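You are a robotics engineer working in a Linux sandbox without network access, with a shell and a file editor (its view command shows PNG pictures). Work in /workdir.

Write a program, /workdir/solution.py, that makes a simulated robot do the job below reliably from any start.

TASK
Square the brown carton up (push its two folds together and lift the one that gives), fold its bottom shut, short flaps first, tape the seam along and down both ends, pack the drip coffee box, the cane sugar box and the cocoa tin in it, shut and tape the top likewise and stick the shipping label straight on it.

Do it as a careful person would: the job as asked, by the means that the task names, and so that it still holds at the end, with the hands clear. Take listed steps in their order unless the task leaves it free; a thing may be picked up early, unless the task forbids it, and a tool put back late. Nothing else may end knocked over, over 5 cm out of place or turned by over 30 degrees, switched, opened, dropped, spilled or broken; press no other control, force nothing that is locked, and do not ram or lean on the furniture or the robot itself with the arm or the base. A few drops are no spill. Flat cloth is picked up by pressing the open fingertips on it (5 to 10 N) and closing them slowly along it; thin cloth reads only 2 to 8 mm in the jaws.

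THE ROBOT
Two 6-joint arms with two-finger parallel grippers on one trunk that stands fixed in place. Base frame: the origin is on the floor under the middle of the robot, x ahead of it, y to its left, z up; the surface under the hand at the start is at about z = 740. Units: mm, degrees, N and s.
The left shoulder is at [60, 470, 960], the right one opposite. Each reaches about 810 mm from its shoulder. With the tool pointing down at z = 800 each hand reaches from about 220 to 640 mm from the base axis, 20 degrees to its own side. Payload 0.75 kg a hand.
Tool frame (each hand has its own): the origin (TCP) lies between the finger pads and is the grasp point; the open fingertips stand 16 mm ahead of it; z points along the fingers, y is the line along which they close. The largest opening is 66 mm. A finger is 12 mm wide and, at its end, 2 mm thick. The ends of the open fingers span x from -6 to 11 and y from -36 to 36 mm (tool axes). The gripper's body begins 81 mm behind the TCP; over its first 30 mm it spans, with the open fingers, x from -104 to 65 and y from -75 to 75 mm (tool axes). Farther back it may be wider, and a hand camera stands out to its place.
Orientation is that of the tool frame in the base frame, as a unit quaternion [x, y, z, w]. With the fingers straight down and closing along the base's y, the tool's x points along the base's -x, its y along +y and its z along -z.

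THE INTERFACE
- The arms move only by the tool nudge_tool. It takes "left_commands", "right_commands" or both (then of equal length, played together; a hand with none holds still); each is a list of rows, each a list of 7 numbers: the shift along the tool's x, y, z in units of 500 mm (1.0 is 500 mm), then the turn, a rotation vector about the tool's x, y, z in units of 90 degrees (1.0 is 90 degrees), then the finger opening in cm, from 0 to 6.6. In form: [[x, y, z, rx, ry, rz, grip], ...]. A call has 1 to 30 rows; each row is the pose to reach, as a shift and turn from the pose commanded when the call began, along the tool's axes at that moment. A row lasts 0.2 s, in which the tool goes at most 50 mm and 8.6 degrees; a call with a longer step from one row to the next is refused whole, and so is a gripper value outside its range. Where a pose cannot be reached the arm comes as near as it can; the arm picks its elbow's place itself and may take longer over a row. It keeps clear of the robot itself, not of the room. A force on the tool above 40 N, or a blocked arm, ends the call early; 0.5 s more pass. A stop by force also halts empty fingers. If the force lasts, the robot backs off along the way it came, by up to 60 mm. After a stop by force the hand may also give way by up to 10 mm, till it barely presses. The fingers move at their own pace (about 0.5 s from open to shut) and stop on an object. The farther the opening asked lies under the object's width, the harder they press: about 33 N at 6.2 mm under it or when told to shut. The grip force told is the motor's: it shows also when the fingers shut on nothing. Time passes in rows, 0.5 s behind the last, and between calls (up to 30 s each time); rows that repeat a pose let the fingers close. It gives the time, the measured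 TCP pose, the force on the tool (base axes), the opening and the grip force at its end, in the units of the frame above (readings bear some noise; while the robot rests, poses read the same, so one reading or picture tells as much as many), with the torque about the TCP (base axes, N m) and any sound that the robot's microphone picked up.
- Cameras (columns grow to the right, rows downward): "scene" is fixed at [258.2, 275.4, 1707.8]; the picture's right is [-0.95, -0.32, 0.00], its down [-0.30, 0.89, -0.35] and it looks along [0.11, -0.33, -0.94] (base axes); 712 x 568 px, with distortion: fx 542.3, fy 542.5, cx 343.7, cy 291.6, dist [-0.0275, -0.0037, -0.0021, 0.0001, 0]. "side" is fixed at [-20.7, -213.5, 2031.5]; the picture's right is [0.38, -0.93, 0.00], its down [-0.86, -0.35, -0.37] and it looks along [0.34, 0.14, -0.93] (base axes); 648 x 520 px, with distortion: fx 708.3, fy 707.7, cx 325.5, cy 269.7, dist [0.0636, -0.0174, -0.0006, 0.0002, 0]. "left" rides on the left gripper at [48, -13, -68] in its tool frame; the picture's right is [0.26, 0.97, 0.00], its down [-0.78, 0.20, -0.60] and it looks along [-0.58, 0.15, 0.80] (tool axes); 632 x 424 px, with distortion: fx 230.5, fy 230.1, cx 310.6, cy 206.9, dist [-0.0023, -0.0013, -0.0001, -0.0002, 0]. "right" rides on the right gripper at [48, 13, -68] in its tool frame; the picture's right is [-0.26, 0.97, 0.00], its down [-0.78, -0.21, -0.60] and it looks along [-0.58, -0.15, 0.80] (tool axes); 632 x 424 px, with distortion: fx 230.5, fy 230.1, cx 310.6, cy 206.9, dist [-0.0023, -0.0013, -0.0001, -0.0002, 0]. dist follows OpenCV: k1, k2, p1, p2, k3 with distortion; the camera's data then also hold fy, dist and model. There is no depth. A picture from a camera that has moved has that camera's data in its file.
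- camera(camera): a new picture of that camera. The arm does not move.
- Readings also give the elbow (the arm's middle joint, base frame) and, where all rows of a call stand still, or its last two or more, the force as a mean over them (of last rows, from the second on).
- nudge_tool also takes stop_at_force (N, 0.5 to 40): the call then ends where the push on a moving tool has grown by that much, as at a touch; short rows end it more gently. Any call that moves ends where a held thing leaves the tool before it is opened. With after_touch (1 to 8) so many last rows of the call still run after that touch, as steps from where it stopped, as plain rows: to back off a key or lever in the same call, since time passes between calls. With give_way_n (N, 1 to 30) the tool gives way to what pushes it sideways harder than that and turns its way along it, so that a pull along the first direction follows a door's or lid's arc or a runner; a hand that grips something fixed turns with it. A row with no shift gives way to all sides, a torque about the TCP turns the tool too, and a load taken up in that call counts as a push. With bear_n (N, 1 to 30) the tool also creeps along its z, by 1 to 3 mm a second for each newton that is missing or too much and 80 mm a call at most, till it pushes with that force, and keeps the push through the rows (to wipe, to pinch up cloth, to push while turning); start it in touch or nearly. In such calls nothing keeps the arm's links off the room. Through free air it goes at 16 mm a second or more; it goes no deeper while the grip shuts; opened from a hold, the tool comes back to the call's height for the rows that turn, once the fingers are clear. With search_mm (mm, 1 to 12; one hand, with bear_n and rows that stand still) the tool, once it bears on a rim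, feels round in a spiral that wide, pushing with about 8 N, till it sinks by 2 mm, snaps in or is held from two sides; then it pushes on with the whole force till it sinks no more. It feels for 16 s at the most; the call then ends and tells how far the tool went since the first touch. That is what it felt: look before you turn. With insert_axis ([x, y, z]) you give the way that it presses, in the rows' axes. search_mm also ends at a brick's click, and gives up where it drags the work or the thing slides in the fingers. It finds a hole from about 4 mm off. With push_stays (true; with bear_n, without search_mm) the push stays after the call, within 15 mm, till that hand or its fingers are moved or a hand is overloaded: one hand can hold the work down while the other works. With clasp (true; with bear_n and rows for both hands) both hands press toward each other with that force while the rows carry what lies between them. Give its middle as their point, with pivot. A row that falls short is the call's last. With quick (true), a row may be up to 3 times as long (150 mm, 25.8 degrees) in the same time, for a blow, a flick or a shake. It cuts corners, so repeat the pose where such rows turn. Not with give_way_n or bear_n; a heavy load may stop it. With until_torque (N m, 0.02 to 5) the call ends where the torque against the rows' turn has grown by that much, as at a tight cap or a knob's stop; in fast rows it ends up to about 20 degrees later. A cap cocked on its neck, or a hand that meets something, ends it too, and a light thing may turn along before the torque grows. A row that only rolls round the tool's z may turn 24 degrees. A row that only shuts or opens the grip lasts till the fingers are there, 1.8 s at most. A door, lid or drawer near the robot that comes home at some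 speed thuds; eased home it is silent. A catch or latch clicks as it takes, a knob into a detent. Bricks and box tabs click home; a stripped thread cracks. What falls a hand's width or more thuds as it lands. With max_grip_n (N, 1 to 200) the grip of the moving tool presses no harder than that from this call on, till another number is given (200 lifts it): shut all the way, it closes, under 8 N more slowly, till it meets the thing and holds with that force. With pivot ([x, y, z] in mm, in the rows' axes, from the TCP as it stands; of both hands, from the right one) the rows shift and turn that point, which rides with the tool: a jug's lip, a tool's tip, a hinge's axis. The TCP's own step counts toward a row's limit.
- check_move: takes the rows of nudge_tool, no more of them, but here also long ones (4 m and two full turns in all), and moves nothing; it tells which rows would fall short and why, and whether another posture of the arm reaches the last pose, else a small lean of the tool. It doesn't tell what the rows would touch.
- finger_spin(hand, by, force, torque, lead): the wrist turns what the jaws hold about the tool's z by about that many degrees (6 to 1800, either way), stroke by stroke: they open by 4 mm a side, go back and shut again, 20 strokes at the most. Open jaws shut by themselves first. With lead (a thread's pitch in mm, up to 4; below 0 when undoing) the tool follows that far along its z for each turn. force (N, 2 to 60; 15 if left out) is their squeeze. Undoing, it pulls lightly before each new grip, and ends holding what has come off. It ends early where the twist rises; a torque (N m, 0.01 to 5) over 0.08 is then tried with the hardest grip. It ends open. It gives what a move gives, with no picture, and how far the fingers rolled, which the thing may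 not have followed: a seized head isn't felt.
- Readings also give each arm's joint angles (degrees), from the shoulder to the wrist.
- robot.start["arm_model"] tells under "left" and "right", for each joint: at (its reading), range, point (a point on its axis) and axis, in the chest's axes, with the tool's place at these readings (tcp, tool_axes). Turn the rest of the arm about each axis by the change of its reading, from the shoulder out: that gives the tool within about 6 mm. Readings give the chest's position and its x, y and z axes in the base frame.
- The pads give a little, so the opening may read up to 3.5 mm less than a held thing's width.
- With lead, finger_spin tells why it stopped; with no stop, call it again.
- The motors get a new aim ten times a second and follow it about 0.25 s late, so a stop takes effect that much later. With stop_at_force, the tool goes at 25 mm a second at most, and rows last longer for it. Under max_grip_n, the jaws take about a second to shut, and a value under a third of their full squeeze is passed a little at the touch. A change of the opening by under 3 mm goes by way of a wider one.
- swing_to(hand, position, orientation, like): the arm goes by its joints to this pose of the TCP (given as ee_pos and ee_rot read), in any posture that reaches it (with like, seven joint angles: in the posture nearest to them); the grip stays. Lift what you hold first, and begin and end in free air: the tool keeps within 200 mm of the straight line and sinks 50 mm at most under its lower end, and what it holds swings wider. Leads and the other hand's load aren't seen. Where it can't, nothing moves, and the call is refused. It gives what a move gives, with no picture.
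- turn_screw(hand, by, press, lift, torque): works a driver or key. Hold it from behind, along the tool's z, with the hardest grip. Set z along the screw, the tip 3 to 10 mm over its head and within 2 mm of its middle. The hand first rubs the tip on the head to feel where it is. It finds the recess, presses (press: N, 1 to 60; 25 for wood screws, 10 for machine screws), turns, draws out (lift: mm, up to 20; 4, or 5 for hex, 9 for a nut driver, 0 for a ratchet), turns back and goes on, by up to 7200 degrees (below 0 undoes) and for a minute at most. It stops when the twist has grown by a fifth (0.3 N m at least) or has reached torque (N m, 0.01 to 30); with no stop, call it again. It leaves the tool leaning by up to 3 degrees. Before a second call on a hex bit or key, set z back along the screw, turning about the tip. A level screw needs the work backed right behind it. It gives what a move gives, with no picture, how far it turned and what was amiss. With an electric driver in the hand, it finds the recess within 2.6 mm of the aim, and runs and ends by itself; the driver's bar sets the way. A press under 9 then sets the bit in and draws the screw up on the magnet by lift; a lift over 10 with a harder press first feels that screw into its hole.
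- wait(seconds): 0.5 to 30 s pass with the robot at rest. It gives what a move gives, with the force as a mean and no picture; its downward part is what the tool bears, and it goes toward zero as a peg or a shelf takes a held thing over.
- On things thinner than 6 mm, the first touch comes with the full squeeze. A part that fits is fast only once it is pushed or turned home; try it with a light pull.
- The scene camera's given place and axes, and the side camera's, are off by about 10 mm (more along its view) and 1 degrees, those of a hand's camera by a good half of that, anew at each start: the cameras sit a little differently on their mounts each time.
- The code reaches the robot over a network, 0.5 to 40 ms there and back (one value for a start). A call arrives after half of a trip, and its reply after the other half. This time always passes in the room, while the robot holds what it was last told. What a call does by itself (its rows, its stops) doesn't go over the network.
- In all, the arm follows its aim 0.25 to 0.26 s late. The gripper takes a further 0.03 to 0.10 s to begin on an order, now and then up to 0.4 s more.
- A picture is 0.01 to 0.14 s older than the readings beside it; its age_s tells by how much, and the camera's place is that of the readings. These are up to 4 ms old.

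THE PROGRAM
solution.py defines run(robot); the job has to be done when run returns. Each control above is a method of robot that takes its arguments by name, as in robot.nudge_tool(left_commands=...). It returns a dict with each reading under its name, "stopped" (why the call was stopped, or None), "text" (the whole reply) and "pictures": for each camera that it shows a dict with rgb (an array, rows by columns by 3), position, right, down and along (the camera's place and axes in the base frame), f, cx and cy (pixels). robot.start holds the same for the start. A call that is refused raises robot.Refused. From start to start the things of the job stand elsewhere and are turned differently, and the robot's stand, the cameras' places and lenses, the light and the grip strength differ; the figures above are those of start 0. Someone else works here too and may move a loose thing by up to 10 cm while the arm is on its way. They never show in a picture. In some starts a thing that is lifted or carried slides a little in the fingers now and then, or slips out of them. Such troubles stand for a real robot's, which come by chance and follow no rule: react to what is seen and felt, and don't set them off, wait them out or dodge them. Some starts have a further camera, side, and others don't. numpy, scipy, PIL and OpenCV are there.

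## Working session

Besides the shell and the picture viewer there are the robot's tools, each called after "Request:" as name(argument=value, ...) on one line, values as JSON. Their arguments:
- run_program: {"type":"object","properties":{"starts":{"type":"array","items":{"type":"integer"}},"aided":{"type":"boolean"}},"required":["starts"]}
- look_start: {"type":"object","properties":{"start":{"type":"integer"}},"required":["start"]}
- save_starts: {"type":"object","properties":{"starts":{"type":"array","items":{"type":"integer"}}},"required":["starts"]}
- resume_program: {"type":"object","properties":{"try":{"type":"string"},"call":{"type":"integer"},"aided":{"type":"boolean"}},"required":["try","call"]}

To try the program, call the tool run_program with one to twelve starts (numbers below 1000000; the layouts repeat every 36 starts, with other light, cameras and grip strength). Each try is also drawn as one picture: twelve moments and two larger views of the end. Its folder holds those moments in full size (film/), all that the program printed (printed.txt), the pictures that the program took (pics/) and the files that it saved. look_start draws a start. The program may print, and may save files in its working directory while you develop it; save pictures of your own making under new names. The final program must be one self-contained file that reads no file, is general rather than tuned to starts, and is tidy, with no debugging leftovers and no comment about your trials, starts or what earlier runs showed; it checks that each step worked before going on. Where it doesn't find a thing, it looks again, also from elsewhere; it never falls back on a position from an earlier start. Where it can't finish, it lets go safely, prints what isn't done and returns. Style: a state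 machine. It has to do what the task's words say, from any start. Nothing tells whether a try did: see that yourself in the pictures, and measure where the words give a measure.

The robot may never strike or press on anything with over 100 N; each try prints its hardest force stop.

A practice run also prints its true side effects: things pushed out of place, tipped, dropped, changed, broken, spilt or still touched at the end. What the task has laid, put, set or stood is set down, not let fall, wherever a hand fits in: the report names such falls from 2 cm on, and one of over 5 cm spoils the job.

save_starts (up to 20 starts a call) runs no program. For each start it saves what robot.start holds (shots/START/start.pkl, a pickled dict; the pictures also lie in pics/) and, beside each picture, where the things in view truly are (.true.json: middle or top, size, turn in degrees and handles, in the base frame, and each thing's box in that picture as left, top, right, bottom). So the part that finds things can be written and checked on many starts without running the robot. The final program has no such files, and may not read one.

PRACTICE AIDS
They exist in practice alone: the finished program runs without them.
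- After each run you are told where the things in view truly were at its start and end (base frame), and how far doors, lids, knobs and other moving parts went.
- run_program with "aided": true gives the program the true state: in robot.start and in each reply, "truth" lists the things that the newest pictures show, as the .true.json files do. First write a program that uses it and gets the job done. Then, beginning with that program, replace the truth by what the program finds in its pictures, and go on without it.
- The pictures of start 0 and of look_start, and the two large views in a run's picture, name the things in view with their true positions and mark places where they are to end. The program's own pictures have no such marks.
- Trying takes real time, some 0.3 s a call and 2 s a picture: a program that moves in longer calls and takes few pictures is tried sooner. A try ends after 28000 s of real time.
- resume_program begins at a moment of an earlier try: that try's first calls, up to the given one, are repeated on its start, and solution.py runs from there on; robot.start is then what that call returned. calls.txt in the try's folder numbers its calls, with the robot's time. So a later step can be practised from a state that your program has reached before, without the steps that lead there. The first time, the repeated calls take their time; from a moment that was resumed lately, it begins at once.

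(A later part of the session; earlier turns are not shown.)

```bash
cd /workdir && cat src/c_vision.py src/d_shapes.py src/e_eyes.py
```

```text
# ------------------------------------------------------------------------------------------------ vision

# Colours in the plane of log(R/G), log(B/G): the range of hue and the least strength.
COLOURS = {"card": (-70, -38, 0.2), "yellow": (-100, -69, 0.3), "red": (-24, 20, 0.25),
           "teal": (160, 203, 0.2)}
CAMERA_SLACK = vec(1.5, 1.5, 1.5, .2, .2, .2)
LOOSE_CAMERA_SLACK = vec(10, 10, 10, 2, 2, 2)
MOUNT_SPREAD = vec(5, 5, 5, .4, .4, .4)
ARM_SPREAD = vec(.7, .7, .5, 1.6, 1.3, 2.2, .4, .4, .4, .2, .2, .2)   # joint offsets, and what is left of the mount

# colour: what it is seen by; hulls(x): its convex parts for the unknowns x (place, heading and maybe more);
# spread: how far each unknown may be from the guess; period: the turn after which it looks the same.
Shape = namedtuple("Shape", "colour hulls spread period")
Sighting = namedtuple("Sighting", "x quality nudges")


class Picture:
    """An undistorted picture, split into brightness, hue and colour strength, with its camera's pose."""

    def __init__(self, shot, p, R, slack):
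        self.p, self.R, self.slack = p, R, slack
        self.focal, self.centre = vec(shot["f"], shot.get("fy", shot["f"])), vec(shot["cx"], shot["cy"])
        lens = np.array([[self.focal[0], 0, self.centre[0]], [0, self.focal[1], self.centre[1]], [0, 0, 1]])
        rgb = cv2.undistort(np.asarray(shot["rgb"]), lens, vec(*shot.get("dist", [0] * 5)))
        self.rgb = cv2.GaussianBlur(rgb.astype("f4"), (0, 0), 0.7) + 4
        self.value = self.rgb.max(2)
        chroma = np.log(self.rgb[..., ::2] / self.rgb[..., 1:2])
        grey = (self.value > 80) & (self.value < 250) & (np.linalg.norm(chroma - (-.04, .01), axis=2) < .2)
        self.grey = np.median(self.value[grey]) if grey.sum() > 500 else 160
        if grey.sum() > 500:
            chroma -= np.median(chroma[grey], axis=0)
        self.hue = np.degrees(np.arctan2(chroma[..., 1], chroma[..., 0]))
        self.strength = np.hypot(chroma[..., 0], chroma[..., 1])
        self.plain = (self.value > .5 * self.grey) & (self.strength < .2)
        self.found = {}

    def remounted(self, tool_axes, mount):
        self.p, self.R = self.p + tool_axes @ mount[:3], turn(tool_axes @ mount[3:]) @ self.R
        return self

    def project(self, points, nudge=None):
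        """Pixels of points; nudge shifts and turns the camera."""
        p, R = (self.p, self.R) if nudge is None else (self.p + nudge[:3], turn(nudge[3:]) @ self.R)
        local = (points - p) @ R
        return local[:, :2] / np.maximum(local[:, 2:], 15) * self.focal + self.centre

    def on_plane(self, pixel, z):
        ray = self.R @ vec(*((pixel - self.centre) / self.focal), 1)
        return self.p + ray * (z - self.p[2]) / min(ray[2], -0.05)

    def sample(self, mask, points, nudge=None):
        """The mask's values at points; those outside the picture read False."""
        column, row = self.project(points, nudge).round().astype(int).T
        inside = (row >= 0) & (row < mask.shape[0]) & (column >= 0) & (column < mask.shape[1])
        return inside & mask[row * inside, column * inside].astype(bool)

    def mask(self, colour):
        if colour in ("light", "white"):
            return self.plain & (self.value > min(248, self.grey * (.8 if colour == "light" else 1.15)))
        low, high, least = COLOURS[colour]
        return ((self.hue - low) % 360 < high - low) & (self.strength > least) & (self.value > 28)

    def blobs(self, colour):
        """The outer contours of a colour's patches, the largest first."""
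        if colour not in self.found:
            mask = cv2.morphologyEx(self.mask(colour).astype("u1"), cv2.MORPH_CLOSE, np.ones((3, 3), "u1"))
            contours, nesting = cv2.findContours(mask, cv2.RETR_CCOMP, cv2.CHAIN_APPROX_NONE)
            outer = [c[:, 0] for k, c in enumerate(contours) if nesting[0, k, 3] < 0 and cv2.contourArea(c) > 60]
            self.found[colour] = sorted(outer, key=cv2.contourArea, reverse=True)
        return self.found[colour]

    def filled(self, polygons):
        image = np.zeros(self.value.shape, "u1")
        for polygon in polygons:
            cv2.fillPoly(image, [np.clip(polygon, -9999, 9999).round().astype("i4")], 1)
        return image.astype(bool)

    def silhouette(self, hulls, nudge=None):
        return [cv2.convexHull(self.project(hull, nudge).astype("f4"))[:, 0] for hull in hulls]

    def edges(self, blobs, colour, convex):
        """Sub-pixel points on the blobs' contours, and whether each is sure to be the thing's own edge."""
        points = np.vstack(blobs).astype(float)
        tangents = np.vstack([np.roll(blob, 3, 0) - np.roll(blob, -3, 0) for blob in blobs])
        keep = (points > 3).all(1) & (points < vec(*self.value.shape[::-1]) - 4).all(1) & tangents.any(1)
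        if convex:
            keep &= edge_distance(points, [points])[0] > -1.5
        keep = np.flatnonzero(keep)
        keep = keep[::max(1, len(keep) // 250)]
        if not len(keep):
            return np.zeros((0, 2)), np.zeros(0, bool)
        normals = tangents[keep, ::-1] * (1, -1) / np.linalg.norm(tangents[keep], axis=1)[:, None]
        offsets = np.arange(-3, 4.1, 0.5)
        probes = (points[keep, None] + normals[:, None] * offsets[:, None]).astype("f4")
        profile = cv2.remap(self.rgb, probes[..., 0], probes[..., 1], cv2.INTER_LINEAR, None, cv2.BORDER_REPLICATE)
        beyond = profile[:, -1]
        change = beyond - profile[:, 0]
        share = ((beyond[:, None] - profile) * change[:, None]).sum(2) / np.maximum((change ** 2).sum(1), 1)[:, None]
        depth = offsets[0] - 0.25 + 0.5 * np.clip(share, 0, 1).sum(1)
        column, row = np.clip(probes[:, -1].round().astype(int), 0, np.array(self.value.shape[::-1]) - 1).T
        return points[keep] + normals * depth[:, None], self.plain[row, column] | (colour in ("light", "white"))


def edge_distance(points, corner_sets):
    """Signed distances of points from a union of convex hulls, with the two corners and the normal of the edge
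    that each belongs to (the corners are numbered through all the sets)."""
    best, first = np.full(len(points), np.inf), 0
    ends, normals = np.zeros((len(points), 2), int), np.zeros((len(points), 2))
    for corners in corner_sets:
        ring = cv2.convexHull(corners.astype("f4"), returnPoints=False)[:, 0]
        pairs = np.column_stack([ring, np.roll(ring, -1)])
        sides = corners[pairs[:, 1]] - corners[ring]
        outward = sides[:, ::-1] * (1, -1) / np.maximum(np.hypot(*sides.T), 1e-6)[:, None]
        distances = points @ outward.T - (corners[ring] * outward).sum(1)
        side, distance = distances.argmax(1), distances.max(1)
        nearer = distance < best
        best[nearer], ends[nearer], normals[nearer] = distance[nearer], first + pairs[side[nearer]], outward[side[nearer]]
        first += len(corners)
    return best, ends, normals


def blobs_on(picture, shape, x):
    """The patches of the shape's colour that touch its silhouette; of a convex shape only those mostly within it."""
    hulls = shape.hulls(x)
    expected = picture.filled(picture.silhouette(hulls))
    return [blob for blob in picture.blobs(shape.colour)
            if (picture.filled([blob]) & expected).sum() > (.3 if len(hulls) == 1 else .1) * cv2.contourArea(blob)]


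def fit(shape, guess, pictures, camera_covariance=None):
    """Adjust a shape's unknowns, and slightly the cameras' poses, till its outline lies on the patches' edges."""
    count, n = len(pictures), len(guess)
    sizes = [len(hull) for hull in shape.hulls(guess)]
    if camera_covariance is None:
        camera_covariance = np.diag(np.concatenate([picture.slack for picture in pictures]) ** 2)
    prior = np.diag(np.r_[shape.spread ** -2.0, np.zeros(6 * count)])
    prior[n:, n:] = np.linalg.inv(camera_covariance)
    start = np.r_[guess, np.zeros(6 * count)]
    state, evidence = start.copy(), {}
    for sweep, scale in enumerate((20, 20, 14, 10, 7, 5, 4, 3, 2, 1.5, 1.2, 1, 1, 1)):
        corners = np.vstack(shape.hulls(state[:n]))
        varied = [np.vstack(shape.hulls(state[:n] + step)) for step in 0.1 * np.eye(n)]
        normal, gradient, agreeing = prior.copy(), prior @ (state - start), []
        for k, picture in enumerate(pictures):
            if sweep in (0, 5) and (blobs := blobs_on(picture, shape, state[:n])):
                evidence[k] = picture.edges(blobs, shape.colour, len(sizes) == 1)
            if k not in evidence or len(evidence[k][0]) < 10:
                agreeing.append(0)
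                continue
            points, own = evidence[k]
            columns = np.r_[:n, n + 6 * k:n + 6 * k + 6]
            nudge = state[columns[n:]]
            pixels = picture.project(corners, nudge)
            slopes = (np.array([picture.project(c, nudge) for c in varied]
                               + [picture.project(corners, nudge + step) for step in 0.1 * np.eye(6)]) - pixels) / 0.1
            error, ends, normals = edge_distance(points, np.split(pixels, np.cumsum(sizes)[:-1]))
            sides = pixels[ends[:, 1]] - pixels[ends[:, 0]]
            t = np.clip(((points - pixels[ends[:, 0]]) * sides).sum(1) / ((sides ** 2).sum(1) + 1e-9), 0, 1)[:, None]
            jacobian = -((slopes[:, ends[:, 0]] * (1 - t) + slopes[:, ends[:, 1]] * t) * normals).sum(2).T
            counts = own | (error > -max(1.5, scale / 3))
            weights = counts / (scale ** 2 + error ** 2) / 2
            normal[np.ix_(columns, columns)] += jacobian.T @ (jacobian * weights[:, None])
            gradient[columns] += jacobian.T @ (error * weights)
            agreeing.append((abs(error) < 2).sum() / max(counts.sum(), 20))
        state -= np.linalg.solve(normal, gradient)
    nudges = state[n:].reshape(count, 6)
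    return Sighting(state[:n], min(min(agreement, coverage(picture, shape, state[:n], nudge))
                                   for picture, nudge, agreement in zip(pictures, nudges, agreeing)), nudges)


def coverage(picture, shape, x, nudge):
    """The share of a silhouette that has the shape's colour; what is dark or coloured otherwise may hide some."""
    polygons = picture.silhouette(shape.hulls(x), nudge)
    expected, blobs = picture.filled(polygons), blobs_on(picture, shape, x)
    if len(polygons) == 1 and blobs:
        blobs = [cv2.convexHull(np.vstack(blobs))[:, 0]]
    seen = picture.filled(blobs)
    whole = max(expected.sum(), cv2.contourArea(polygons[0]), 1)
    shown = (expected & seen).sum()
    return min(shown / max((expected & (seen | picture.plain)).sum(), 1), 1.6 * shown / whole)


def find(shape, expected, pictures, within, check=None):
    """The best sighting of a shape within some distance of where it is expected: there, or at a patch of its colour."""
    def guesses():
        yield expected
        hulls, picture = shape.hulls(expected), pictures[0]
        middle = hulls[0].mean(0)
        for blob in picture.blobs(shape.colour)[:12]:
            shift = (picture.on_plane((blob.min(0) + blob.max(0)) / 2, middle[2]) - middle)[:2]
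            guess = np.r_[expected[:2] + shift, expected[2:]]
            main, whole = map(cv2.contourArea, picture.silhouette([hulls[0] + vec(*shift, 0),
                                                                   np.vstack(hulls) + vec(*shift, 0)]))
            if norm(shift) < within + 60 and .15 * main < cv2.contourArea(blob) < 2.2 * whole:
                for extra in range(0, shape.period, 45):
                    yield guess + extra * np.eye(len(guess))[2]

    best = Sighting(expected, 0, None)
    for guess in guesses():
        sighting = fit(shape, guess, pictures)
        if (sighting.quality > best.quality and norm(sighting.x[:2] - expected[:2]) < within
                and (check is None or check(sighting.x, pictures[0]))):
            best = sighting
        if best.quality > 0.88:
            break
    best.x[2] = expected[2] + wrap(best.x[2] - expected[2], shape.period)
    return best


# ------------------------------------------------------------------------------------------------ shapes

# The carton: half its length and width to the middle of the walls and to their outside; from its middle to the
# creases of the short and the long flaps; a flap's length; the height of its middle on its flaps and on its bottom.
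HALF_LENGTH, HALF_WIDTH, OUTER_LENGTH, OUTER_WIDTH = 106.8, 76.7, 108.5, 78.5
SHORT_CREASE, LONG_CREASE, FLAP = 46.5, 50.3, 76.5
ON_FLAPS, ON_BOTTOM = TABLE + 126.5, TABLE + 52.5
LABEL_HEIGHT = TABLE + 75

Good = namedtuple("Good", "colour size")
COFFEE, SUGAR, TIN = "drip coffee box", "cane sugar box", "cocoa tin"
GOODS = {COFFEE: Good("teal", (105, 52, 42)), SUGAR: Good("yellow", (108, 42, 30)), TIN: Good("red", (54, 54, 40))}


def cuboid(*ranges):
    return np.array(list(itertools.product(*ranges)), float)


def cylinder(x, y, radius, heights):
    return np.array([(x + radius * c, y + radius * s, z) for c, s in map(cos_sin, range(0, 360, 18)) for z in heights])


def rigid(colour, parts, z, period):
    return Shape(colour, lambda x: [Frame(*x, z).place(part) for part in parts], vec(100, 100, 60), period)


FLAT_CARTON = rigid("card", [
    cuboid((-181, 181), (-50, 50), (.5, 10)),
    cuboid((-177, -33), (-123, 123), (5, 10)), cuboid((-27, 177), (-126.5, 126.5), (8, 12)),
    cuboid((-177, 27), (-126.5, 126.5), (0, 4)), cuboid((33, 177), (-123, 123), (2, 6))], TABLE, 180)
LABEL = [cuboid((-50, 50), (-32, 32), (0,))]

# The tape gun, from its roller: x runs from the handle to the roller, z along the roller.
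GUN_HANDLE = vec(-230.5, 33.2, 0)
GUN_RED = [cuboid((-64.5, 64.5), (-10.3, 10.3), (-14, 14)) + GUN_HANDLE, cylinder(-106, 60, 38, (25.3,))]
GUN_HEIGHT = TABLE + 29
LYING_GUN = rigid("red", [part - GUN_HANDLE for part in GUN_RED], GUN_HEIGHT, 360)


def lying_tube(x):
    """The opened carton on its front wall: place and heading of that wall, and the angle of the short walls."""
    co, si = cos_sin(x[3])
    ring = [(u * (105 + 3.5 * si) + 150 * co * up, (4 + 153 * si) * up) for u in (-1, 1) for up in (0, 1)]
    return [Frame(*x[:3], TABLE).place(np.array([(u, v, z) for u, z in ring for v in (-125, 125)]))]


TUBE = Shape("card", lying_tube, vec(100, 100, 60, 30), 180)


def standing_carton(on_flaps):
    """The standing carton. Unknowns: place, heading, skew, and how far each upper flap leans in (short ones at -u
    and +u, long ones at -v and +v); standing on its flaps, how far those lean in."""
    unit_flap = cuboid((-1, 1), (0, FLAP), (-1.75, 1.75))
    body = cuboid((-OUTER_LENGTH, OUTER_LENGTH), (-OUTER_WIDTH, OUTER_WIDTH), (-48.4 if on_flaps else -52.5, 48.4))
    creases = [(-X, HALF_LENGTH, SHORT_CREASE, 72), (X, HALF_LENGTH, SHORT_CREASE, 72),
               (-Y, HALF_WIDTH, LONG_CREASE, 102), (Y, HALF_WIDTH, LONG_CREASE, 102)]

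    def hulls(x):
        parts = [body]
        for k, angle in enumerate(x[4:]):
            out, distance, height, half = creases[k % 4]
            up, (co, si) = (Z if k < 4 else -Z), cos_sin(angle)
            axes = np.array([half * (LEVEL - abs(out)), up * co - out * si, out * co + up * si])
            parts.append(out * distance + up * height + unit_flap @ axes)
        frame = Frame(*x[:3], ON_FLAPS if on_flaps else ON_BOTTOM)
        frame.v = toward(x[2] + 90 + x[3])
        return [frame.place(part) for part in parts]

    return Shape("card", hulls, np.r_[100, 100, 60, 4, [25] * 4, [2] * 4 * on_flaps], 180)


def good_shape(name, size, floor=TABLE):
    length, width, height = size
    if name != TIN:
        hull = cuboid((-length / 2, length / 2), (-width / 2, width / 2), (0, height))
    elif length == width:
        hull = cylinder(0, 0, width / 2, (0, height))
    else:
        hull = cylinder(0, height / 2, height / 2, (-width / 2, width / 2))[:, [0, 2, 1]]
    return rigid(GOODS[name].colour, [hull], floor, 1 if length == width else 180)


# Where the tape is to lie, from the middle of the carton's top: up the +u end, along the seam and down the other end.
TAPE_SPOTS = np.array([(OUTER_LENGTH, 0, z) for z in (-40, -25, -12)] + [(u, 0, 0) for u in np.linspace(95, -95, 9)]
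                      + [(-OUTER_LENGTH, 0, z) for z in (-12, -25, -40)])
TAPE_CONTRAST = 0.075


def tape_contrast(picture, top, nudge):
    """How much each of the tape's spots differs from the card to both sides of it; -1 where it is not in view."""
    normals = np.where(TAPE_SPOTS[:, 2:] < 0, np.sign(TAPE_SPOTS[:, :1]) * top.u, Z)
    rays = picture.p - top.place(TAPE_SPOTS)
    seen = (rays * normals).sum(1) > 0.22 * np.linalg.norm(rays, axis=1)
    card = picture.mask("card")
    colours = []
    for v in (-46, -11, 11, 46):
        points = top.place(TAPE_SPOTS + v * Y)
        pixels = picture.project(points, nudge).astype("f4")[None]
        colours.append(np.log(cv2.remap(picture.rgb, pixels, None, cv2.INTER_LINEAR)[0] + 1))
        seen &= picture.sample(card if abs(v) > 20 else picture.value > 40, points, nudge)
    change = (colours[1] + colours[2] - colours[0] - colours[3]) / 2
    return np.where(seen, np.linalg.norm(change - 0.6 * change.mean(1, keepdims=True), axis=1), -1)


def on_feeder(x, picture):
    """Whether the dark top of the feeder shows on three sides of a label."""
    around = np.array([(u, v, 0) for u in (-10, 10, 30, 50, 70) for v in (-45, 45)] + [(70, 0, 0), (70, 20, 0), (70, -20, 0)])
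    ahead = Frame(x[0], x[1], wrap(x[2], 180), LABEL_HEIGHT)
    return picture.sample(picture.value < .75 * picture.grey, ahead.place(around)).mean() > .8


def held_gun(hand, grip, spread):
    """The gun's handle and hub in the hand. Unknowns: how far the gun has slid along and across the fingers, and how
    far it has turned about their closing line and about the tool's axis."""
    def hulls(x):
        p, R = shifted_grip(grip, x)
        return [hand.p + (part - p) @ R @ hand.R.T for part in GUN_RED]

    return Shape("red", hulls, spread, 360)


def shifted_grip(grip, x):
    p, R = grip
    return p + R @ vec(x[0], 0, x[1]), R @ turn(vec(0, x[2], x[3]))


# ----------------------------------------------------------------------------------------------- looking

# A view: the hand's heading from the arm's own plane, its pitch and its roll.
VIEWS = [(0, 72, 0), (28, 55, 0), (-28, 58, 0), (0, 90, 0), (35, 80, 0), (-15, 42, 0)]
SEAM_VIEWS = [((0, 58, 0), (55, 58, 0)), ((-22, 45, 0), (72, 48, 0)), ((22, 68, 0), (40, 42, 0))]   # left, right
CALIBRATION_VIEWS = [(0, 75, 0), (35, 45, 55), (-10, 30, 0), (-35, 50, -60), (10, 90, -140), (25, 75, 110)]


# The edges of an open finger in the hand camera's view: where each begins, its way, and the steps along it.
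FINGER_EDGES = [((-0.9, 32.5, 15.7), (-.36, .1, -1), range(3, 56, 4)), ((-0.9, 32.5, 15.7), (1, 0, 0), range(3, 8)),
                ((8.6, 34.8, 15.7), (.21, .42, -1), range(3, 43, 3))]


def camera_mount(picture, tool, brightest):
    """How a hand's camera sits on its mount, from where it shows the fingers: they are dark in every picture."""
    triples = np.array([[np.add(start, np.multiply(way, step)), np.add(start, np.multiply(way, step + 1)), (3, 38, 0)]
                        for start, way, steps in FINGER_EDGES for step in steps])
    points, ahead, within = (tool.p + np.vstack([triples, triples * (1, -1, 1)]) @ tool.R.T).transpose(1, 0, 2)
    nudge, prior = np.zeros(6), np.diag(MOUNT_SPREAD ** -2)
    for reach in (32, 24, 16, 12, 8, 4, 3, 3):
        pixels = picture.project(points, nudge)
        normals = (picture.project(ahead, nudge) - pixels)[:, ::-1] * (1, -1)
        normals *= (np.sign(((pixels - picture.project(within, nudge)) * normals).sum(1)) / np.hypot(*normals.T))[:, None]
        offsets = np.arange(-reach, reach, 0.25)
        probes = (pixels[:, None] + normals[:, None] * offsets[:, None]).astype("f4")
        profile = cv2.remap(brightest, probes[..., 0], probes[..., 1], cv2.INTER_LINEAR, None, cv2.BORDER_REPLICATE)
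        rise = (profile[:, 6:] - profile[:, :-6]) * (profile[:, :-6] < 100)
        error = offsets[rise.argmax(1) + 3]
        jacobian = np.array([((picture.project(points, nudge + step) - pixels) * normals).sum(1) / 0.1
                             for step in 0.1 * np.eye(6)]).T
        weighted = jacobian.T * (rise.max(1) > 10) / ((reach / 5) ** 2 + error ** 2)
        nudge += np.linalg.solve(weighted @ jacobian + prior, weighted @ error - prior @ nudge)
    if np.median(abs(error)) > 0.8:
        raise Setback("the fingers were not made out")
    return (nudge.reshape(2, 3) @ tool.R).ravel()


class Eyes:
    """Takes pictures, calibrates the arms by them and finds things."""

    def __init__(self, hands):
        self.hands = hands
        self.slack, self.scene_mount = LOOSE_CAMERA_SLACK, np.zeros(6)
        self.cells = cuboid(range(200, 700, 10), range(0, 500, 10), (TABLE,))
        self.bare = np.zeros(len(self.cells), bool)

    def shoot(self, camera):
        shot = self.hands.robot.camera(camera=camera)["pictures"][camera]
        left, _, right = np.linalg.svd(np.column_stack([shot["right"], shot["down"], shot["along"]]))
        return shot, vec(*shot["position"]), left @ right

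    def overview(self):
        return Picture(*self.shoot("scene"), self.slack).remounted(np.eye(3), self.scene_mount)

    def snap(self, arm):
        """A picture from a hand's camera, where it now is; it also adds to the map of the bare table."""
        self.hands.wait(0.5)
        shot, p, R = self.shoot(arm.name)
        picture = Picture(shot, *self.hands.corrected(arm, p, R), self.slack)
        picture.remounted(self.hands.where(arm).R, arm.mount)
        if self.slack is CAMERA_SLACK:
            self.bare |= picture.sample(picture.plain & (picture.strength < .08), self.cells)
        return picture

    def viewpoint(self, arm, target, distance, view):
        """A posture from which the camera sees the target clear of the fingers, as near to the view as may be."""
        swing, pitch, roll = view
        for lower, farther in itertools.product((0, 12, 24, 36), (1, .85, 1.2)):
            R = pitched(heading_of(target - arm.shoulder) + swing * arm.sign, pitch - lower, roll * arm.sign)
            camera = target - R @ unit(vec(-.26, -.06 * arm.sign, .96)) * distance * farther
            pose = Pose(camera - R @ vec(48, 13 * arm.sign, -68), R, OPEN, NONE)
            for q in sorted(arm.postures(pose), key=lambda q: abs(q[3])):
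                if ((q > LOWEST + 8).all() and (q < HIGHEST - 8).all() and abs(q[3]) < 125
                        and arm.spare_reach(pose) > 12 and self.hands.clearance(arm, q) > 35):
                    return q
        return None

    def look(self, arm, target, distance, view):
        q = self.viewpoint(arm, target, distance, view)
        if q is None:
            return None
        if abs(q - arm.q).max() > 0.5:
            self.hands.travel(arm, q)
        if arm.goal.grip < OPEN:
            self.hands.grip(arm, OPEN)
        return self.snap(arm)

    def locate(self, what, seek, target, distance, arms, enough=0.8):
        """Look from view after view till seek(pictures) gives a good sighting. The first views aim at the target,
        later ones at what was glimpsed or around it, and the fixed cameras help with where to aim."""
        best = Sighting(None, 0, None)
        for k, view in enumerate(VIEWS):
            if k == 2 and best.quality < 0.4:
                fixed = [name for name in self.hands.robot.start["pictures"] if name not in ("left", "right")]
                glimpses = [seek([Picture(*self.shoot(name), LOOSE_CAMERA_SLACK)]) for name in fixed]
                best = max([best, *(g._replace(quality=min(g.quality, .45)) for g in glimpses)], key=lambda s: s.quality)
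            aim = vec(*best.x[:2], target[2]) if best.quality > 0.3 else target + (k > 1) * 110 * toward(90 * k)
            pictures = [picture for arm in arms if (picture := self.look(arm, aim, distance, view))]
            if pictures:
                best = max(best, seek(pictures), key=lambda s: s.quality)
            if best.quality > max(enough - 0.06 * k, 0.55):
                return best
        raise Setback(f"the {what} was not found")

    def calibrate(self, flat):
        """Find both cameras' mounts from the fingers, then the joints' offsets from many views of the flat carton."""
        hands, pictures, effects, mounts = self.hands, [], [], []
        for index, arm in enumerate(hands.arms):
            own = []
            for view in CALIBRATION_VIEWS:
                picture = self.look(arm, vec(*flat[:2], TABLE), 360, view)
                if picture and fit(FLAT_CARTON, flat, [picture]).quality > 0.35:
                    _, R, axes, points = arm.chain(arm.q)
                    joints = np.vstack([np.radians(np.cross(axes, picture.p - points)).T, axes.T])
                    effects.append(np.kron(np.eye(2)[index], np.hstack([joints, np.kron(np.eye(2), R)])))
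                    own.append((picture, hands.where(arm)))
            hands.rest(arm)
            if len(own) < 4:
                raise Setback("the flat carton was seen too seldom")
            mounts.append(camera_mount(*own[0], np.max([picture.value for picture, _ in own], axis=0)))
            pictures += [picture.remounted(tool.R, mounts[-1]) for picture, tool in own]
        effect, spread = np.vstack(effects), np.diag(np.tile(ARM_SPREAD, 2) ** 2)
        slack = np.tile(CAMERA_SLACK, len(pictures))
        covariance = effect @ spread @ effect.T + np.diag(slack ** 2)
        sighting = fit(FLAT_CARTON, flat, pictures, covariance)
        errors = spread @ effect.T @ np.linalg.solve(covariance, sighting.nudges.ravel())
        unexplained = (sighting.nudges.ravel() - effect @ errors) / slack
        if sighting.quality < 0.3 or unexplained.std() > 1.3:
            raise Setback("the views of the flat carton disagree")
        for arm, mount, error in zip(hands.arms, mounts, errors.reshape(2, 12)):
            arm.zero, arm.mount, arm.q = error[:6], mount + error[6:], arm.q + error[:6]
            arm.goal = arm.pose_at(arm.q, arm.goal.grip)
        self.scene_mount = fit(FLAT_CARTON._replace(spread=vec(.1, .1, .1)), sighting.x, [self.overview()]).nudges[0]
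        self.slack = CAMERA_SLACK
        return sighting.x
```

```bash
cd /workdir && cat src/f_folding.py src/g_taping.py
```

```text
# ------------------------------------------------------------------------------- handling the carton

def slide(hands, start, end, top):
    """Drag the carton over the table under the right hand's open fingertips."""
    arm, twist = hands.right, wrap(end.heading - start.heading, 180)
    own = heading_of((start.origin + end.origin) / 2 - arm.shoulder)
    places = [start.origin, end.origin]
    if norm(end.origin - start.origin) < 4 * abs(twist):
        places.insert(1, (start.origin + end.origin) / 2 + start.v * np.sign(400 - start.origin[0] or 1) * 35)
    drags = [3 * unit(b - a) for a, b in itertools.pairwise(places)]

    def path(pitch):
        def on(k, height, push=NONE):
            heading = own + twist * (k / (len(places) - 1) - 0.5)
            return arm.pose(places[k] * LEVEL + (top + height) * Z, pitch, heading, push=push, tip=LOWER_EDGE)

        last = len(drags)
        dragging = [on(k + j, 0, drag - 10 * Z) for k, drag in enumerate(drags) for j in (0, 1)]
        return [on(0, 90), on(0, 12), on(0, 0, -10 * Z), *dragging, on(last, 0, -10 * Z), on(last, 12), on(last, 90)]

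    arm.tip = LOWER_EDGE
    poses = hands.enter(arm, [path(pitch) for pitch in (80, 65, 50)])
    hands.move(right=poses[:2])
    hands.move(right=poses[2:-1], step=9)
    hands.move(right=poses[-1])


def spring_open(hands, flat, arrived):
    """Push the flat carton's two folds together and lift the right one. Returns the crease that stays on the table."""
    left, right = hands.arms
    u = flat.u

    def at_folds(left_u, left_z, right_u, right_z, push=0):
        return (left.pose(flat.at(left_u, 0, left_z), 68, flat.heading, 0, 0, push * u, LOWER_EDGE),
                right.pose(flat.at(right_u, 0, right_z), 58, flat.heading + 180, 0, 0, -push * u, LOWER_EDGE))

    left.tip = right.tip = LOWER_EDGE
    for arm, over, down in zip(hands.arms, at_folds(-194, 830, 200, 830), at_folds(-194, 752, 200, 752)):
        hands.enter(arm, [[over, down]])
    arrived()
    hands.move(*at_folds(-194, 752, 200, 752))
    hands.move(*at_folds(-194, TABLE - 6, 200, TABLE - 6), step=6)
    low, high = hands.tip(left)[2] - 3, hands.tip(right)[2] + 3
    hands.move(*at_folds(-194, low, 200, high))
    hands.move(*at_folds(-186, low, 180, high), step=6)
    near, far = ((hands.tip(arm) - flat.origin) @ u for arm in hands.arms)
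    hands.move(*at_folds(near, low, far, high, 21))
    hands.move(*at_folds(near, low, far - 4, high + 24, 21), step=4)
    if (hands.tip(right) - hands.tip(left)) @ u < 335:
        raise Setback("a fingertip slipped off a fold")
    return flat.at(34, 0, low + 5.5)


def bend_over(hands, crease, heading, start):
    """With a fingertip at each fold, open the carton far past square, so that it springs back to square."""
    left, right = hands.arms
    u, most = toward(heading), 135

    def squeeze(angle, lift, left_pitch, right_pitch, push):
        (ca, sa), (cb, sb) = cos_sin(lift), cos_sin(angle - lift)
        a, b = crease + 210 * (sa * Z - ca * u), crease + 150 * (sb * Z + cb * u)
        along, outside = unit(b - a), 1 + min(angle, 90) / 30
        return (left.pose(a - outside * along, left_pitch, heading, 0, 0, push * along, UPPER_EDGE),
                right.pose(b + outside * along, right_pitch, heading + 180, 0, 0, -push * along, UPPER_EDGE))

    left.tip = right.tip = UPPER_EDGE
    there = [squeeze(t, ramp(t, (50, 0), (most, 40)), ramp(t, (15, 68), (60, 45), (most, 15)), ramp(t, (30, 58), (most, 30)),
                     ramp(t, (10, 17), (25, 12), (45, 10), (90, 5), (most, 4))) for t in np.arange(start + 4, most + 1, 4)]
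    back = [squeeze(t, ramp(t, (94, 0), (most, 40)), ramp(t, (100, 42), (most, 15)), 30, ramp(t, (90, 0), (most, 4)))
            for t in range(most - 4, 89, -4)]
    if start > 20:
        for arm, pose, side in zip(hands.arms, there[0], (-u, u)):
            outside = pose.pushing(NONE).shifted(20 * side + 4 * Z)
            hands.enter(arm, [[outside.shifted(90 * Z), outside]])
        hands.move(*(arm.goal.shifted(-90 * Z) for arm in hands.arms))
        hands.move(*there[0], step=6)
    for first in range(0, len(there), 5):
        hands.move(*zip(*there[first:first + 5]), step=30)
    hands.wait(5)
    hands.move(*zip(*back), step=30)
    hands.move(left.goal.pushing(NONE).shifted(25 * Z - 40 * u), right.goal.pushing(NONE).shifted(50 * u), step=10)
    hands.move(left.goal.shifted(130 * Z - 30 * u), right.goal.shifted(60 * Z + 30 * u), step=30)


def clasp_path(arm, keys, roll):
    """One hand's way while the carton is carried between the open fingertips of both. A key holds the carton's
    middle (x, y, z), its heading, how far it is turned about its length, and the hand's pitch."""
    side, held = -arm.sign, []
    for *middle, heading, turned, pitch in [keys[0], *between(keys, lambda d: max(norm(d[:3]) / 20, *abs(d[3:]) / 5))]:
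        inward, co = side * toward(heading), cos_sin(side * turned + roll)[0]
        R = pitched(heading_of(inward), 0, side * turned + roll) @ turn(pitch * co / max(co * co, 0.5) * Y)
        held.append(Pose(vec(*middle) - 111 * inward - R @ TIP, R, OPEN, 13 * inward))
    (first, into), (last, out) = ((pose.pushing(NONE), unit(pose.push)) for pose in (held[0], held[-1]))
    return [first.shifted(70 * Z - 32 * into), first.shifted(-30 * into), first, *held,
            last, last.shifted(-25 * out), last.shifted(200 * Z - 35 * out)]


def clasp_and_carry(hands, options, arrived):
    """Carry the carton by its end walls. An option holds the keys and the rolls that the hands may begin with."""
    for arm in hands.arms:
        arm.tip = TIP
    plans = max(([hands.plan(arm, [clasp_path(arm, keys, roll) for roll in rolls]) for arm in hands.arms]
                 for keys, rolls in options), key=lambda pair: min(plan.room for plan in pair))
    left, right = (hands.enter(arm, [plan.path] if plan.path else []) for arm, plan in zip(hands.arms, plans))
    arrived()
    for k in (1, 2, 3):
        hands.move(left[k], right[k], step=15)
    for first in range(4, len(left) - 3, 12):
        hands.move(left[first:min(first + 12, len(left) - 3)], right[first:min(first + 12, len(left) - 3)], step=30)
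        if norm(hands.tip(hands.right) - hands.tip(hands.left)) < 185:
            raise Setback("the carton slipped from the hands")
    for k in (-3, -2, -1):
        hands.move(left[k], right[k], step=15 if k < -1 else 30)


def both_ends(hands, box, script, arrived):
    """Let each hand work on its end of the carton. script(pose, end, flip) gives the legs of a hand's way, each with
    the time to wait after it; pose is the arm's, with its heading set; flip is the roll that the hand works at."""
    chosen = []
    for arm, end, heading in ((hands.left, -1, None), (hands.right, 1, box.heading + 168)):
        def pose(point, pitch, roll, grip, push=NONE, tip=TIP, arm=arm, heading=heading):
            return arm.pose(point, pitch, heading, roll, grip, push, tip)

        arm.tip = TIP
        scripts = [script(pose, end, flip) for flip in (0, 180)]
        paths = [[pose for leg, _ in legs for pose in leg] for legs in scripts]
        path = hands.enter(arm, paths)
        chosen.append(scripts[path is paths[1]])
    arrived()
    for (left, dwell), (right, _) in zip(*chosen):
        hands.move(left, right, step=15)
        if dwell:
            hands.wait(dwell)


def splay_flaps(hands, box, flaps, arrived):
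    """Bend all four upper flaps outward; box is at the height of the short flaps' creases."""
    def script(pose, end, flip):
        def bend(out, half, pitches, leaning):
            def on(angle, off=0):
                co, si = cos_sin(angle)
                normal = out * co + Z * si
                point = box.origin + out * (half - 56 * si) + Z * (6 + 56 * co) - normal * (4 + off)
                push = normal * np.clip(-angle / 8, 0, 3.5) * (off == 0)
                return pose(point, ramp(angle, (-55, pitches[0]), (0, pitches[1])), flip, 0, push)

            start = max(leaning, 0)
            above = on(start, 18).shifted(55 * Z)
            return [([above.shifted(20 * Z + 80 * end * box.u * (half == HALF_WIDTH)), above], 0),
                    ([on(start, 18), on(start)], 0),
                    ([on(t) for t in np.linspace(start, -55, 14)], 3),
                    ([on(-27, 3), on(-5, 12), on(-5, 12).shifted(70 * Z)], 0)]

        return (bend(-end * box.v, HALF_WIDTH, (62, 62), max(flaps[2:]))
                + bend(end * box.u, HALF_LENGTH, (58, 72), max(flaps[:2])))

    both_ends(hands, box, script, arrived)


def fold_flaps(hands, box, flaps, deepest, arrived):
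    """Crease the short flaps in; then, with one finger holding a short flap down, roll the other finger over a long
    flap; then crease the long flaps. They spring back partly and hold the short ones under them."""
    start, lane = min(*flaps[:2], 0), (68 if max(flaps[2:]) < -10 else 44)

    def script(pose, end, flip):
        out = -end * box.v

        def short(angle, off=0):
            co, si = cos_sin(angle)
            normal = end * box.u * co + Z * si
            return pose(box.at(end * (HALF_LENGTH - 48 * si), 0, 48 * co) + normal * (3 + off),
                        ramp(angle, (-30, 22), (0, 28), (90, 40), (114, 48)), flip, 40,
                        -normal * min(4, (angle - start) / 20) * (off == 0))

        def inner(u, z, roll, down=0, inward=0, v=25):
            return pose(box.at(end * u, -end * v, z), 31, flip + roll, OPEN, -down * Z - inward * out,
                        TIP + (34 if flip else -34) * Y)

        def pinch(u, inner_v, angle, radius, down, inward):
            co, si = cos_sin(angle)
            outer_v, outer_z = HALF_WIDTH - radius * si + 2 * co, 3.5 + radius * co + 2 * si
            across, up = outer_v - inner_v, (outer_z + 3) / cos_sin(31)[0]
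            return pose(box.at(end * u, -end * (inner_v + outer_v) / 2, (outer_z - 3) / 2), 31,
                        flip + math.degrees(math.atan2(up, across)), min(math.hypot(across, up) - 3, OPEN),
                        -down * Z - inward * out)

        def long(angle, off=0):
            co, si = cos_sin(angle)
            normal, radius = out * co + Z * si, ramp(angle, (30, 58), (90, 48))
            return pose(box.at(end * 25, -end * (HALF_WIDTH - radius * si), 3.5 + radius * co) + normal * (3 + off), 52,
                        flip, 0, -normal * ramp(angle, (25, 1), (60, 5.5), (90, 8)) * (off == 0))

        rolling = [inner(70, -3, roll, ramp(roll, (30, 2), (78, 3.5)), ramp(roll, (30, 0), (50, 2.8), (78, 3.6)))
                   for roll in np.linspace(21, 78, 11)]
        pinching = [pinch(*key) for key in between([(53, 25, 38, 64, 4, 3.6), (56, 22, 52, 60, 5, 3.3),
                                                    (58, 18, 66, 58, 5, 3)], lambda change: 3)]
        return [([short(start, 35).shifted(70 * Z), short(start, 35)], 0), ([short(start, 3)], 0),
                ([short(t) for t in np.linspace(start + 5, deepest, 14)], 4),
                ([short(t, 1) for t in (100, 90, 75, 60)], 0),
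                ([pose(box.at(end * 140, 0, 50), 31, flip, OPEN), inner(150, 50, 10, v=lane)], 0),
                ([inner(70, 45, 10, v=lane - 2)], 0),
                ([inner(70, 20, 10, v=lane / 2 + 14), inner(70, -3, 15, 2, lane > 50)], 0),
                (rolling[:5], 0), (rolling[5:], 0), (pinching[:3], 0), (pinching[3:], 8),
                ([inner(70, -3, 88, 2, 2)], 0), ([inner(100, 20, 85)], 0),
                ([inner(150, 55, 60), inner(150, 110, 0), long(25, 25).shifted(50 * Z)], 0), ([long(25, 18)], 0),
                ([long(t) for t in np.linspace(25, 90, 14)], 8), ([long(90, 20), long(90, 70)], 0)]

    both_ends(hands, box, script, arrived)


def hold_shut(hands, box):
    """Press both long flaps down, with one of the left hand's fingertips on each."""
    arm = hands.left
    arm.tip = TIP
    path = hands.enter(arm, [[arm.pose(box.at(-40, 0, z), 45, push=-push * Z) for z, push in ((85, 0), (35, 2), (8, 7))]])
    for pose in path:
        hands.move(left=pose, step=8)


# ------------------------------------------------------------------------------------------------ taping

GUN_GRIP = (vec(-192, 33.2, -3), pitched(0, 90, 180))   # the TCP's pose in the gun's frame
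GUN_MASS_CENTRE, GUN_WEIGHT = vec(-130, 45, 0), 3.5
ROLLER = 12.0
END_WALL = OUTER_LENGTH + ROLLER
DOWN_THE_END = -48


def with_gun(roller, axes, grip, push=NONE):
    return Pose(roller + axes @ grip[0], axes @ grip[1], 0, push)


def bear_gun(arm, grip):
    arm.tip = -grip[1].T @ grip[0]
    arm.load = grip[1].T @ (GUN_MASS_CENTRE - grip[0]), GUN_WEIGHT


def gun_lift(gun, twist, x):
    """The hand's way from where it grips the lying gun, askew by twist: it turns the gun on the table, rolls it up
    over its back edge, so that its weight does not twist it in the fingers, and lifts it."""
    grip = (GUN_GRIP[0] - 7 * Z, GUN_GRIP[1])
    across, edge = turn(90 * Z), vec(-106, 114, -29)
    pivot = vec(x, -470, GUN_HEIGHT) + across @ (edge - grip[0] * LEVEL)
    first = with_gun(gun.at(z=GUN_HEIGHT), turn(gun.heading * Z), grip)
    path = [first._replace(R=turn(twist * Z) @ first.R)]
    for roll in np.linspace(0, 72, 13):
        axes = across @ turn(-roll * X)
        path.append(with_gun(pivot - axes @ edge + (2 + roll / 30) * Z, axes, grip))
    return path + [path[-1].shifted(vec(10, 0, 60)), Pose(vec(520, -470, 1060), pitched(0, 0), 0, NONE)]


def measure_grip(eyes, grip, spread):
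    """How far the gun sits otherwise in the right hand than grip has it."""
    hands = eyes.hands
    picture = eyes.snap(hands.right)
    picture.slack = picture.slack / 4
    sighting = fit(held_gun(hands.where(hands.right), grip, spread), np.zeros(4), [picture])
    return sighting.x * (sighting.quality > 0.15)


class TapeRun:
    """One strip of tape: up the carton's +u end, along the seam and down the other end, feeling for the edges and
    listening for the tape as it comes off the roll.

    A key gives the roller's goal in the seam's plane: how far along, how high over the top, the gun's lean, and the
    push along and down. The leans are such that the pushes do not pry the fingers open."""

    def __init__(self, eyes, box, grip, bare):
        self.eyes, self.hands, self.arm, self.box, self.grip = eyes, eyes.hands, eyes.hands.right, box, grip
        self.along, self.top = -box.u, box.at(z=5.5)
        self.bare = bare          # which of the TAPE_SPOTS have no tape yet
        self.first_gap = self.hands.gap(self.arm)
        self.prying = -1          # which way the push pries the fingers open
        self.offset = NONE        # where the roller was felt to be, less where the readings have it
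        self.heard_at = -math.inf
        self.detours = [0, 12, -12, 0]
        self.aside, self.trim, self.key = 0.0, 0.0, None

    def held(self):
        """The grip, turned by as much as the fingers are pried open."""
        wider = max(0, self.hands.gap(self.arm) - self.first_gap - 0.1)
        pry = self.prying * (3 * wider + min(2.5, 5 * max(0, wider - 0.15)))
        return self.grip[0], turn(pry * Z) @ self.grip[1]

    def look(self):
        self.grip = shifted_grip(self.grip, measure_grip(self.eyes, self.held(), vec(2, 2, 6, 2)) * (0, 1, 1, 0))

    def pose(self, key):
        along, height, lean, push, press = key
        co, si = cos_sin(lean)
        x, y = -self.along * co - Z * si, Z * co - self.along * si
        roller = self.top - self.offset + self.along * along + Z * height + self.box.v * (self.aside - self.trim)
        return with_gun(roller, np.column_stack([x, y, np.cross(x, y)]), self.held(), push * self.along - press * Z)

    @property
    def place(self):
        d = self.hands.tip(self.arm) + self.offset - self.top
        return vec(d @ self.along, d[2])

    def go(self, *keys, step=10):
        """Move through keys; returns what was heard on the way."""
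        before = len(self.hands.sounds)
        route = between([keys[0] if self.key is None else self.key, *keys],
                        lambda d: max(2, norm(d[:2]) / step, abs(d[2]) / 4))
        bear_gun(self.arm, self.held())
        self.hands.move(right=[self.pose(key) for key in route], step=max(step, 24))
        self.key = keys[-1]
        bear_gun(self.arm, self.held())
        self.trim = np.clip(0.7 * self.trim + 0.3 * self.hands.lag(self.arm) @ self.box.v, -10, 10)
        if "rip" in self.hands.sounds[before:]:
            self.heard_at = self.key[0]
        return self.hands.sounds[before:]

    def felt(self, axis, value):
        """Take it that the roller is at this value of an axis; returns how far off it seemed."""
        miss = self.place[axis] - value
        self.offset = self.offset - (self.along, Z)[axis] * miss
        return miss

    def settle(self, axis, key):
        for _ in range(8):
            self.go(key)
            if abs(self.felt(axis, key[axis])) < 2:
                return
        raise Setback("the roller did not find the carton")

    def roll_to_edge(self, axis, sense, keys, expected):
        """Roll on till the surface falls away, and take the roller's place from that edge."""
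        before = 0
        for key in keys:
            self.go(key)
            fell = max(0, sense * self.felt(axis, key[axis]))
            if key[1 - axis] > expected and (fell > 3.5 or fell + before > 5):
                fell += before
                break
            before = fell if fell > 1.2 else 0
        else:
            raise Setback("the roller did not find the carton's edge")
        past = math.sqrt(ROLLER ** 2 - max(0, ROLLER - fell) ** 2)
        self.felt(axis, keys[0][axis] + sense * fell)
        self.felt(1 - axis, past + (OUTER_LENGTH if axis else 0))
        self.key = (*self.place, *self.key[2:])

    def on_end(self, height, away=0, push=0):
        lean = ramp(self.top[2] + height - TABLE, (50, 143), (105, 170))
        return -END_WALL - away, height, lean, push, -push / 6

    def on_top(self, along, up=0, press=5):
        return along, ROLLER + up, ramp(along, (-97, 98), (-83, 90), (-20, 90), (78, 38)), press / 10, press

    def up_the_end(self):
        self.go((-END_WALL - 5, 65, 145, 0, 0))
        for push in (4, 5.5):
            self.look()
            self.go(self.on_end(30, 35), self.on_end(-5, 35), self.on_end(DOWN_THE_END, 35), step=20)
            self.go(self.on_end(DOWN_THE_END, 12))
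            self.settle(0, self.on_end(DOWN_THE_END, 0, 2.5))
            self.roll_to_edge(0, 1, [self.on_end(height, 0, push) for height in range(DOWN_THE_END, 40, 8)], -24)
            self.go((-114, 24, self.key[2], 0, 0))
            if self.heard_at > -math.inf or not self.bare[:3].any():
                break
        self.go((-108, 24, 135, 0, 0), self.on_top(-97, 12, 0))
        self.land(-97)
        self.heard_at = -97

    def land(self, along):
        self.look()
        self.go(self.on_top(along, 7, 0))
        self.settle(1, self.on_top(along, 0, 4.5))

    def step_on_top(self, along):
        """Roll a little way, and hop over what may stop the roller."""
        for _ in range(3):
            self.go(self.on_top(along))
            stuck = self.place[0]
            if stuck > along - 8:
                self.felt(1, ROLLER)
                return
            self.key = self.on_top(stuck)
            self.go(self.on_top(stuck, 12, 0), self.on_top(stuck + 16, 12, 0), self.on_top(stuck + 16))
        raise Setback("the roller is stuck")

    def roll_on_top(self, goal):
        """Roll to a place. Where no tape has come off for a stretch, go back and try again a little to one side."""
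        while self.key[0] < goal:
            self.step_on_top(min(goal, self.key[0] + 20))
            here = self.key[0]
            if not self.bare[3:-3][abs(TAPE_SPOTS[3:-3, 0] + here) < 30].all():
                self.heard_at = here
            if here - self.heard_at > 32 and self.detours:
                back = max(-99, self.heard_at - 20)
                self.go(self.on_top(here, 14, 0))
                self.aside = self.detours.pop(0)
                self.go(self.on_top(back, 14, 0))
                self.land(back)

    def along_the_seam(self):
        """Once the tape holds the flaps, the left hand makes way and pins the carton beside the seam."""
        def pin(u, v, z, pitch, heading=self.box.heading - 58, press=0):
            return left.pose(self.box.at(u, v, z), pitch, heading, grip=0, push=-press * Z)

        left = self.hands.left
        self.roll_on_top(-20)
        self.hands.move(left=left.pose(self.box.at(-55, 0, 40), 45), step=12)
        self.hands.move(left=[pin(-70, 90, 60, 58, None), pin(-60, 90, 60, 45), pin(0, 62, 25, 32)], step=30)
        self.hands.move(left=pin(0, 62, 9, 32, press=10), step=6)
        self.roll_on_top(78)
        self.roll_to_edge(1, -1, [self.on_top(along, 0, 4.5) for along in range(84, 150, 6)], 85)

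    def down_the_end(self):
        """Roll down the far end and lean the gun till its blade cuts the tape."""
        self.go((END_WALL + 8, 8, 38, 0, 0), (END_WALL + 6, -4, 24, 0, 0))
        self.look()
        self.prying = 1
        self.settle(0, (END_WALL, -9, 24, -3, 0))
        for height in (-9, -18, -28, -38, DOWN_THE_END, DOWN_THE_END - 6):
            self.go((END_WALL, height, 24 + 6 * (height < -30), -4, 0.5))
            self.felt(0, END_WALL)
        for lean in range(36, 70, 6):
            if "snap" in self.go((END_WALL, DOWN_THE_END - 6, lean, -4, 0)):
                break
        self.go((END_WALL + 40, DOWN_THE_END, self.key[2], 0, 0))
        self.go((END_WALL + 50, 70, 70, 0, 0), step=20)
```

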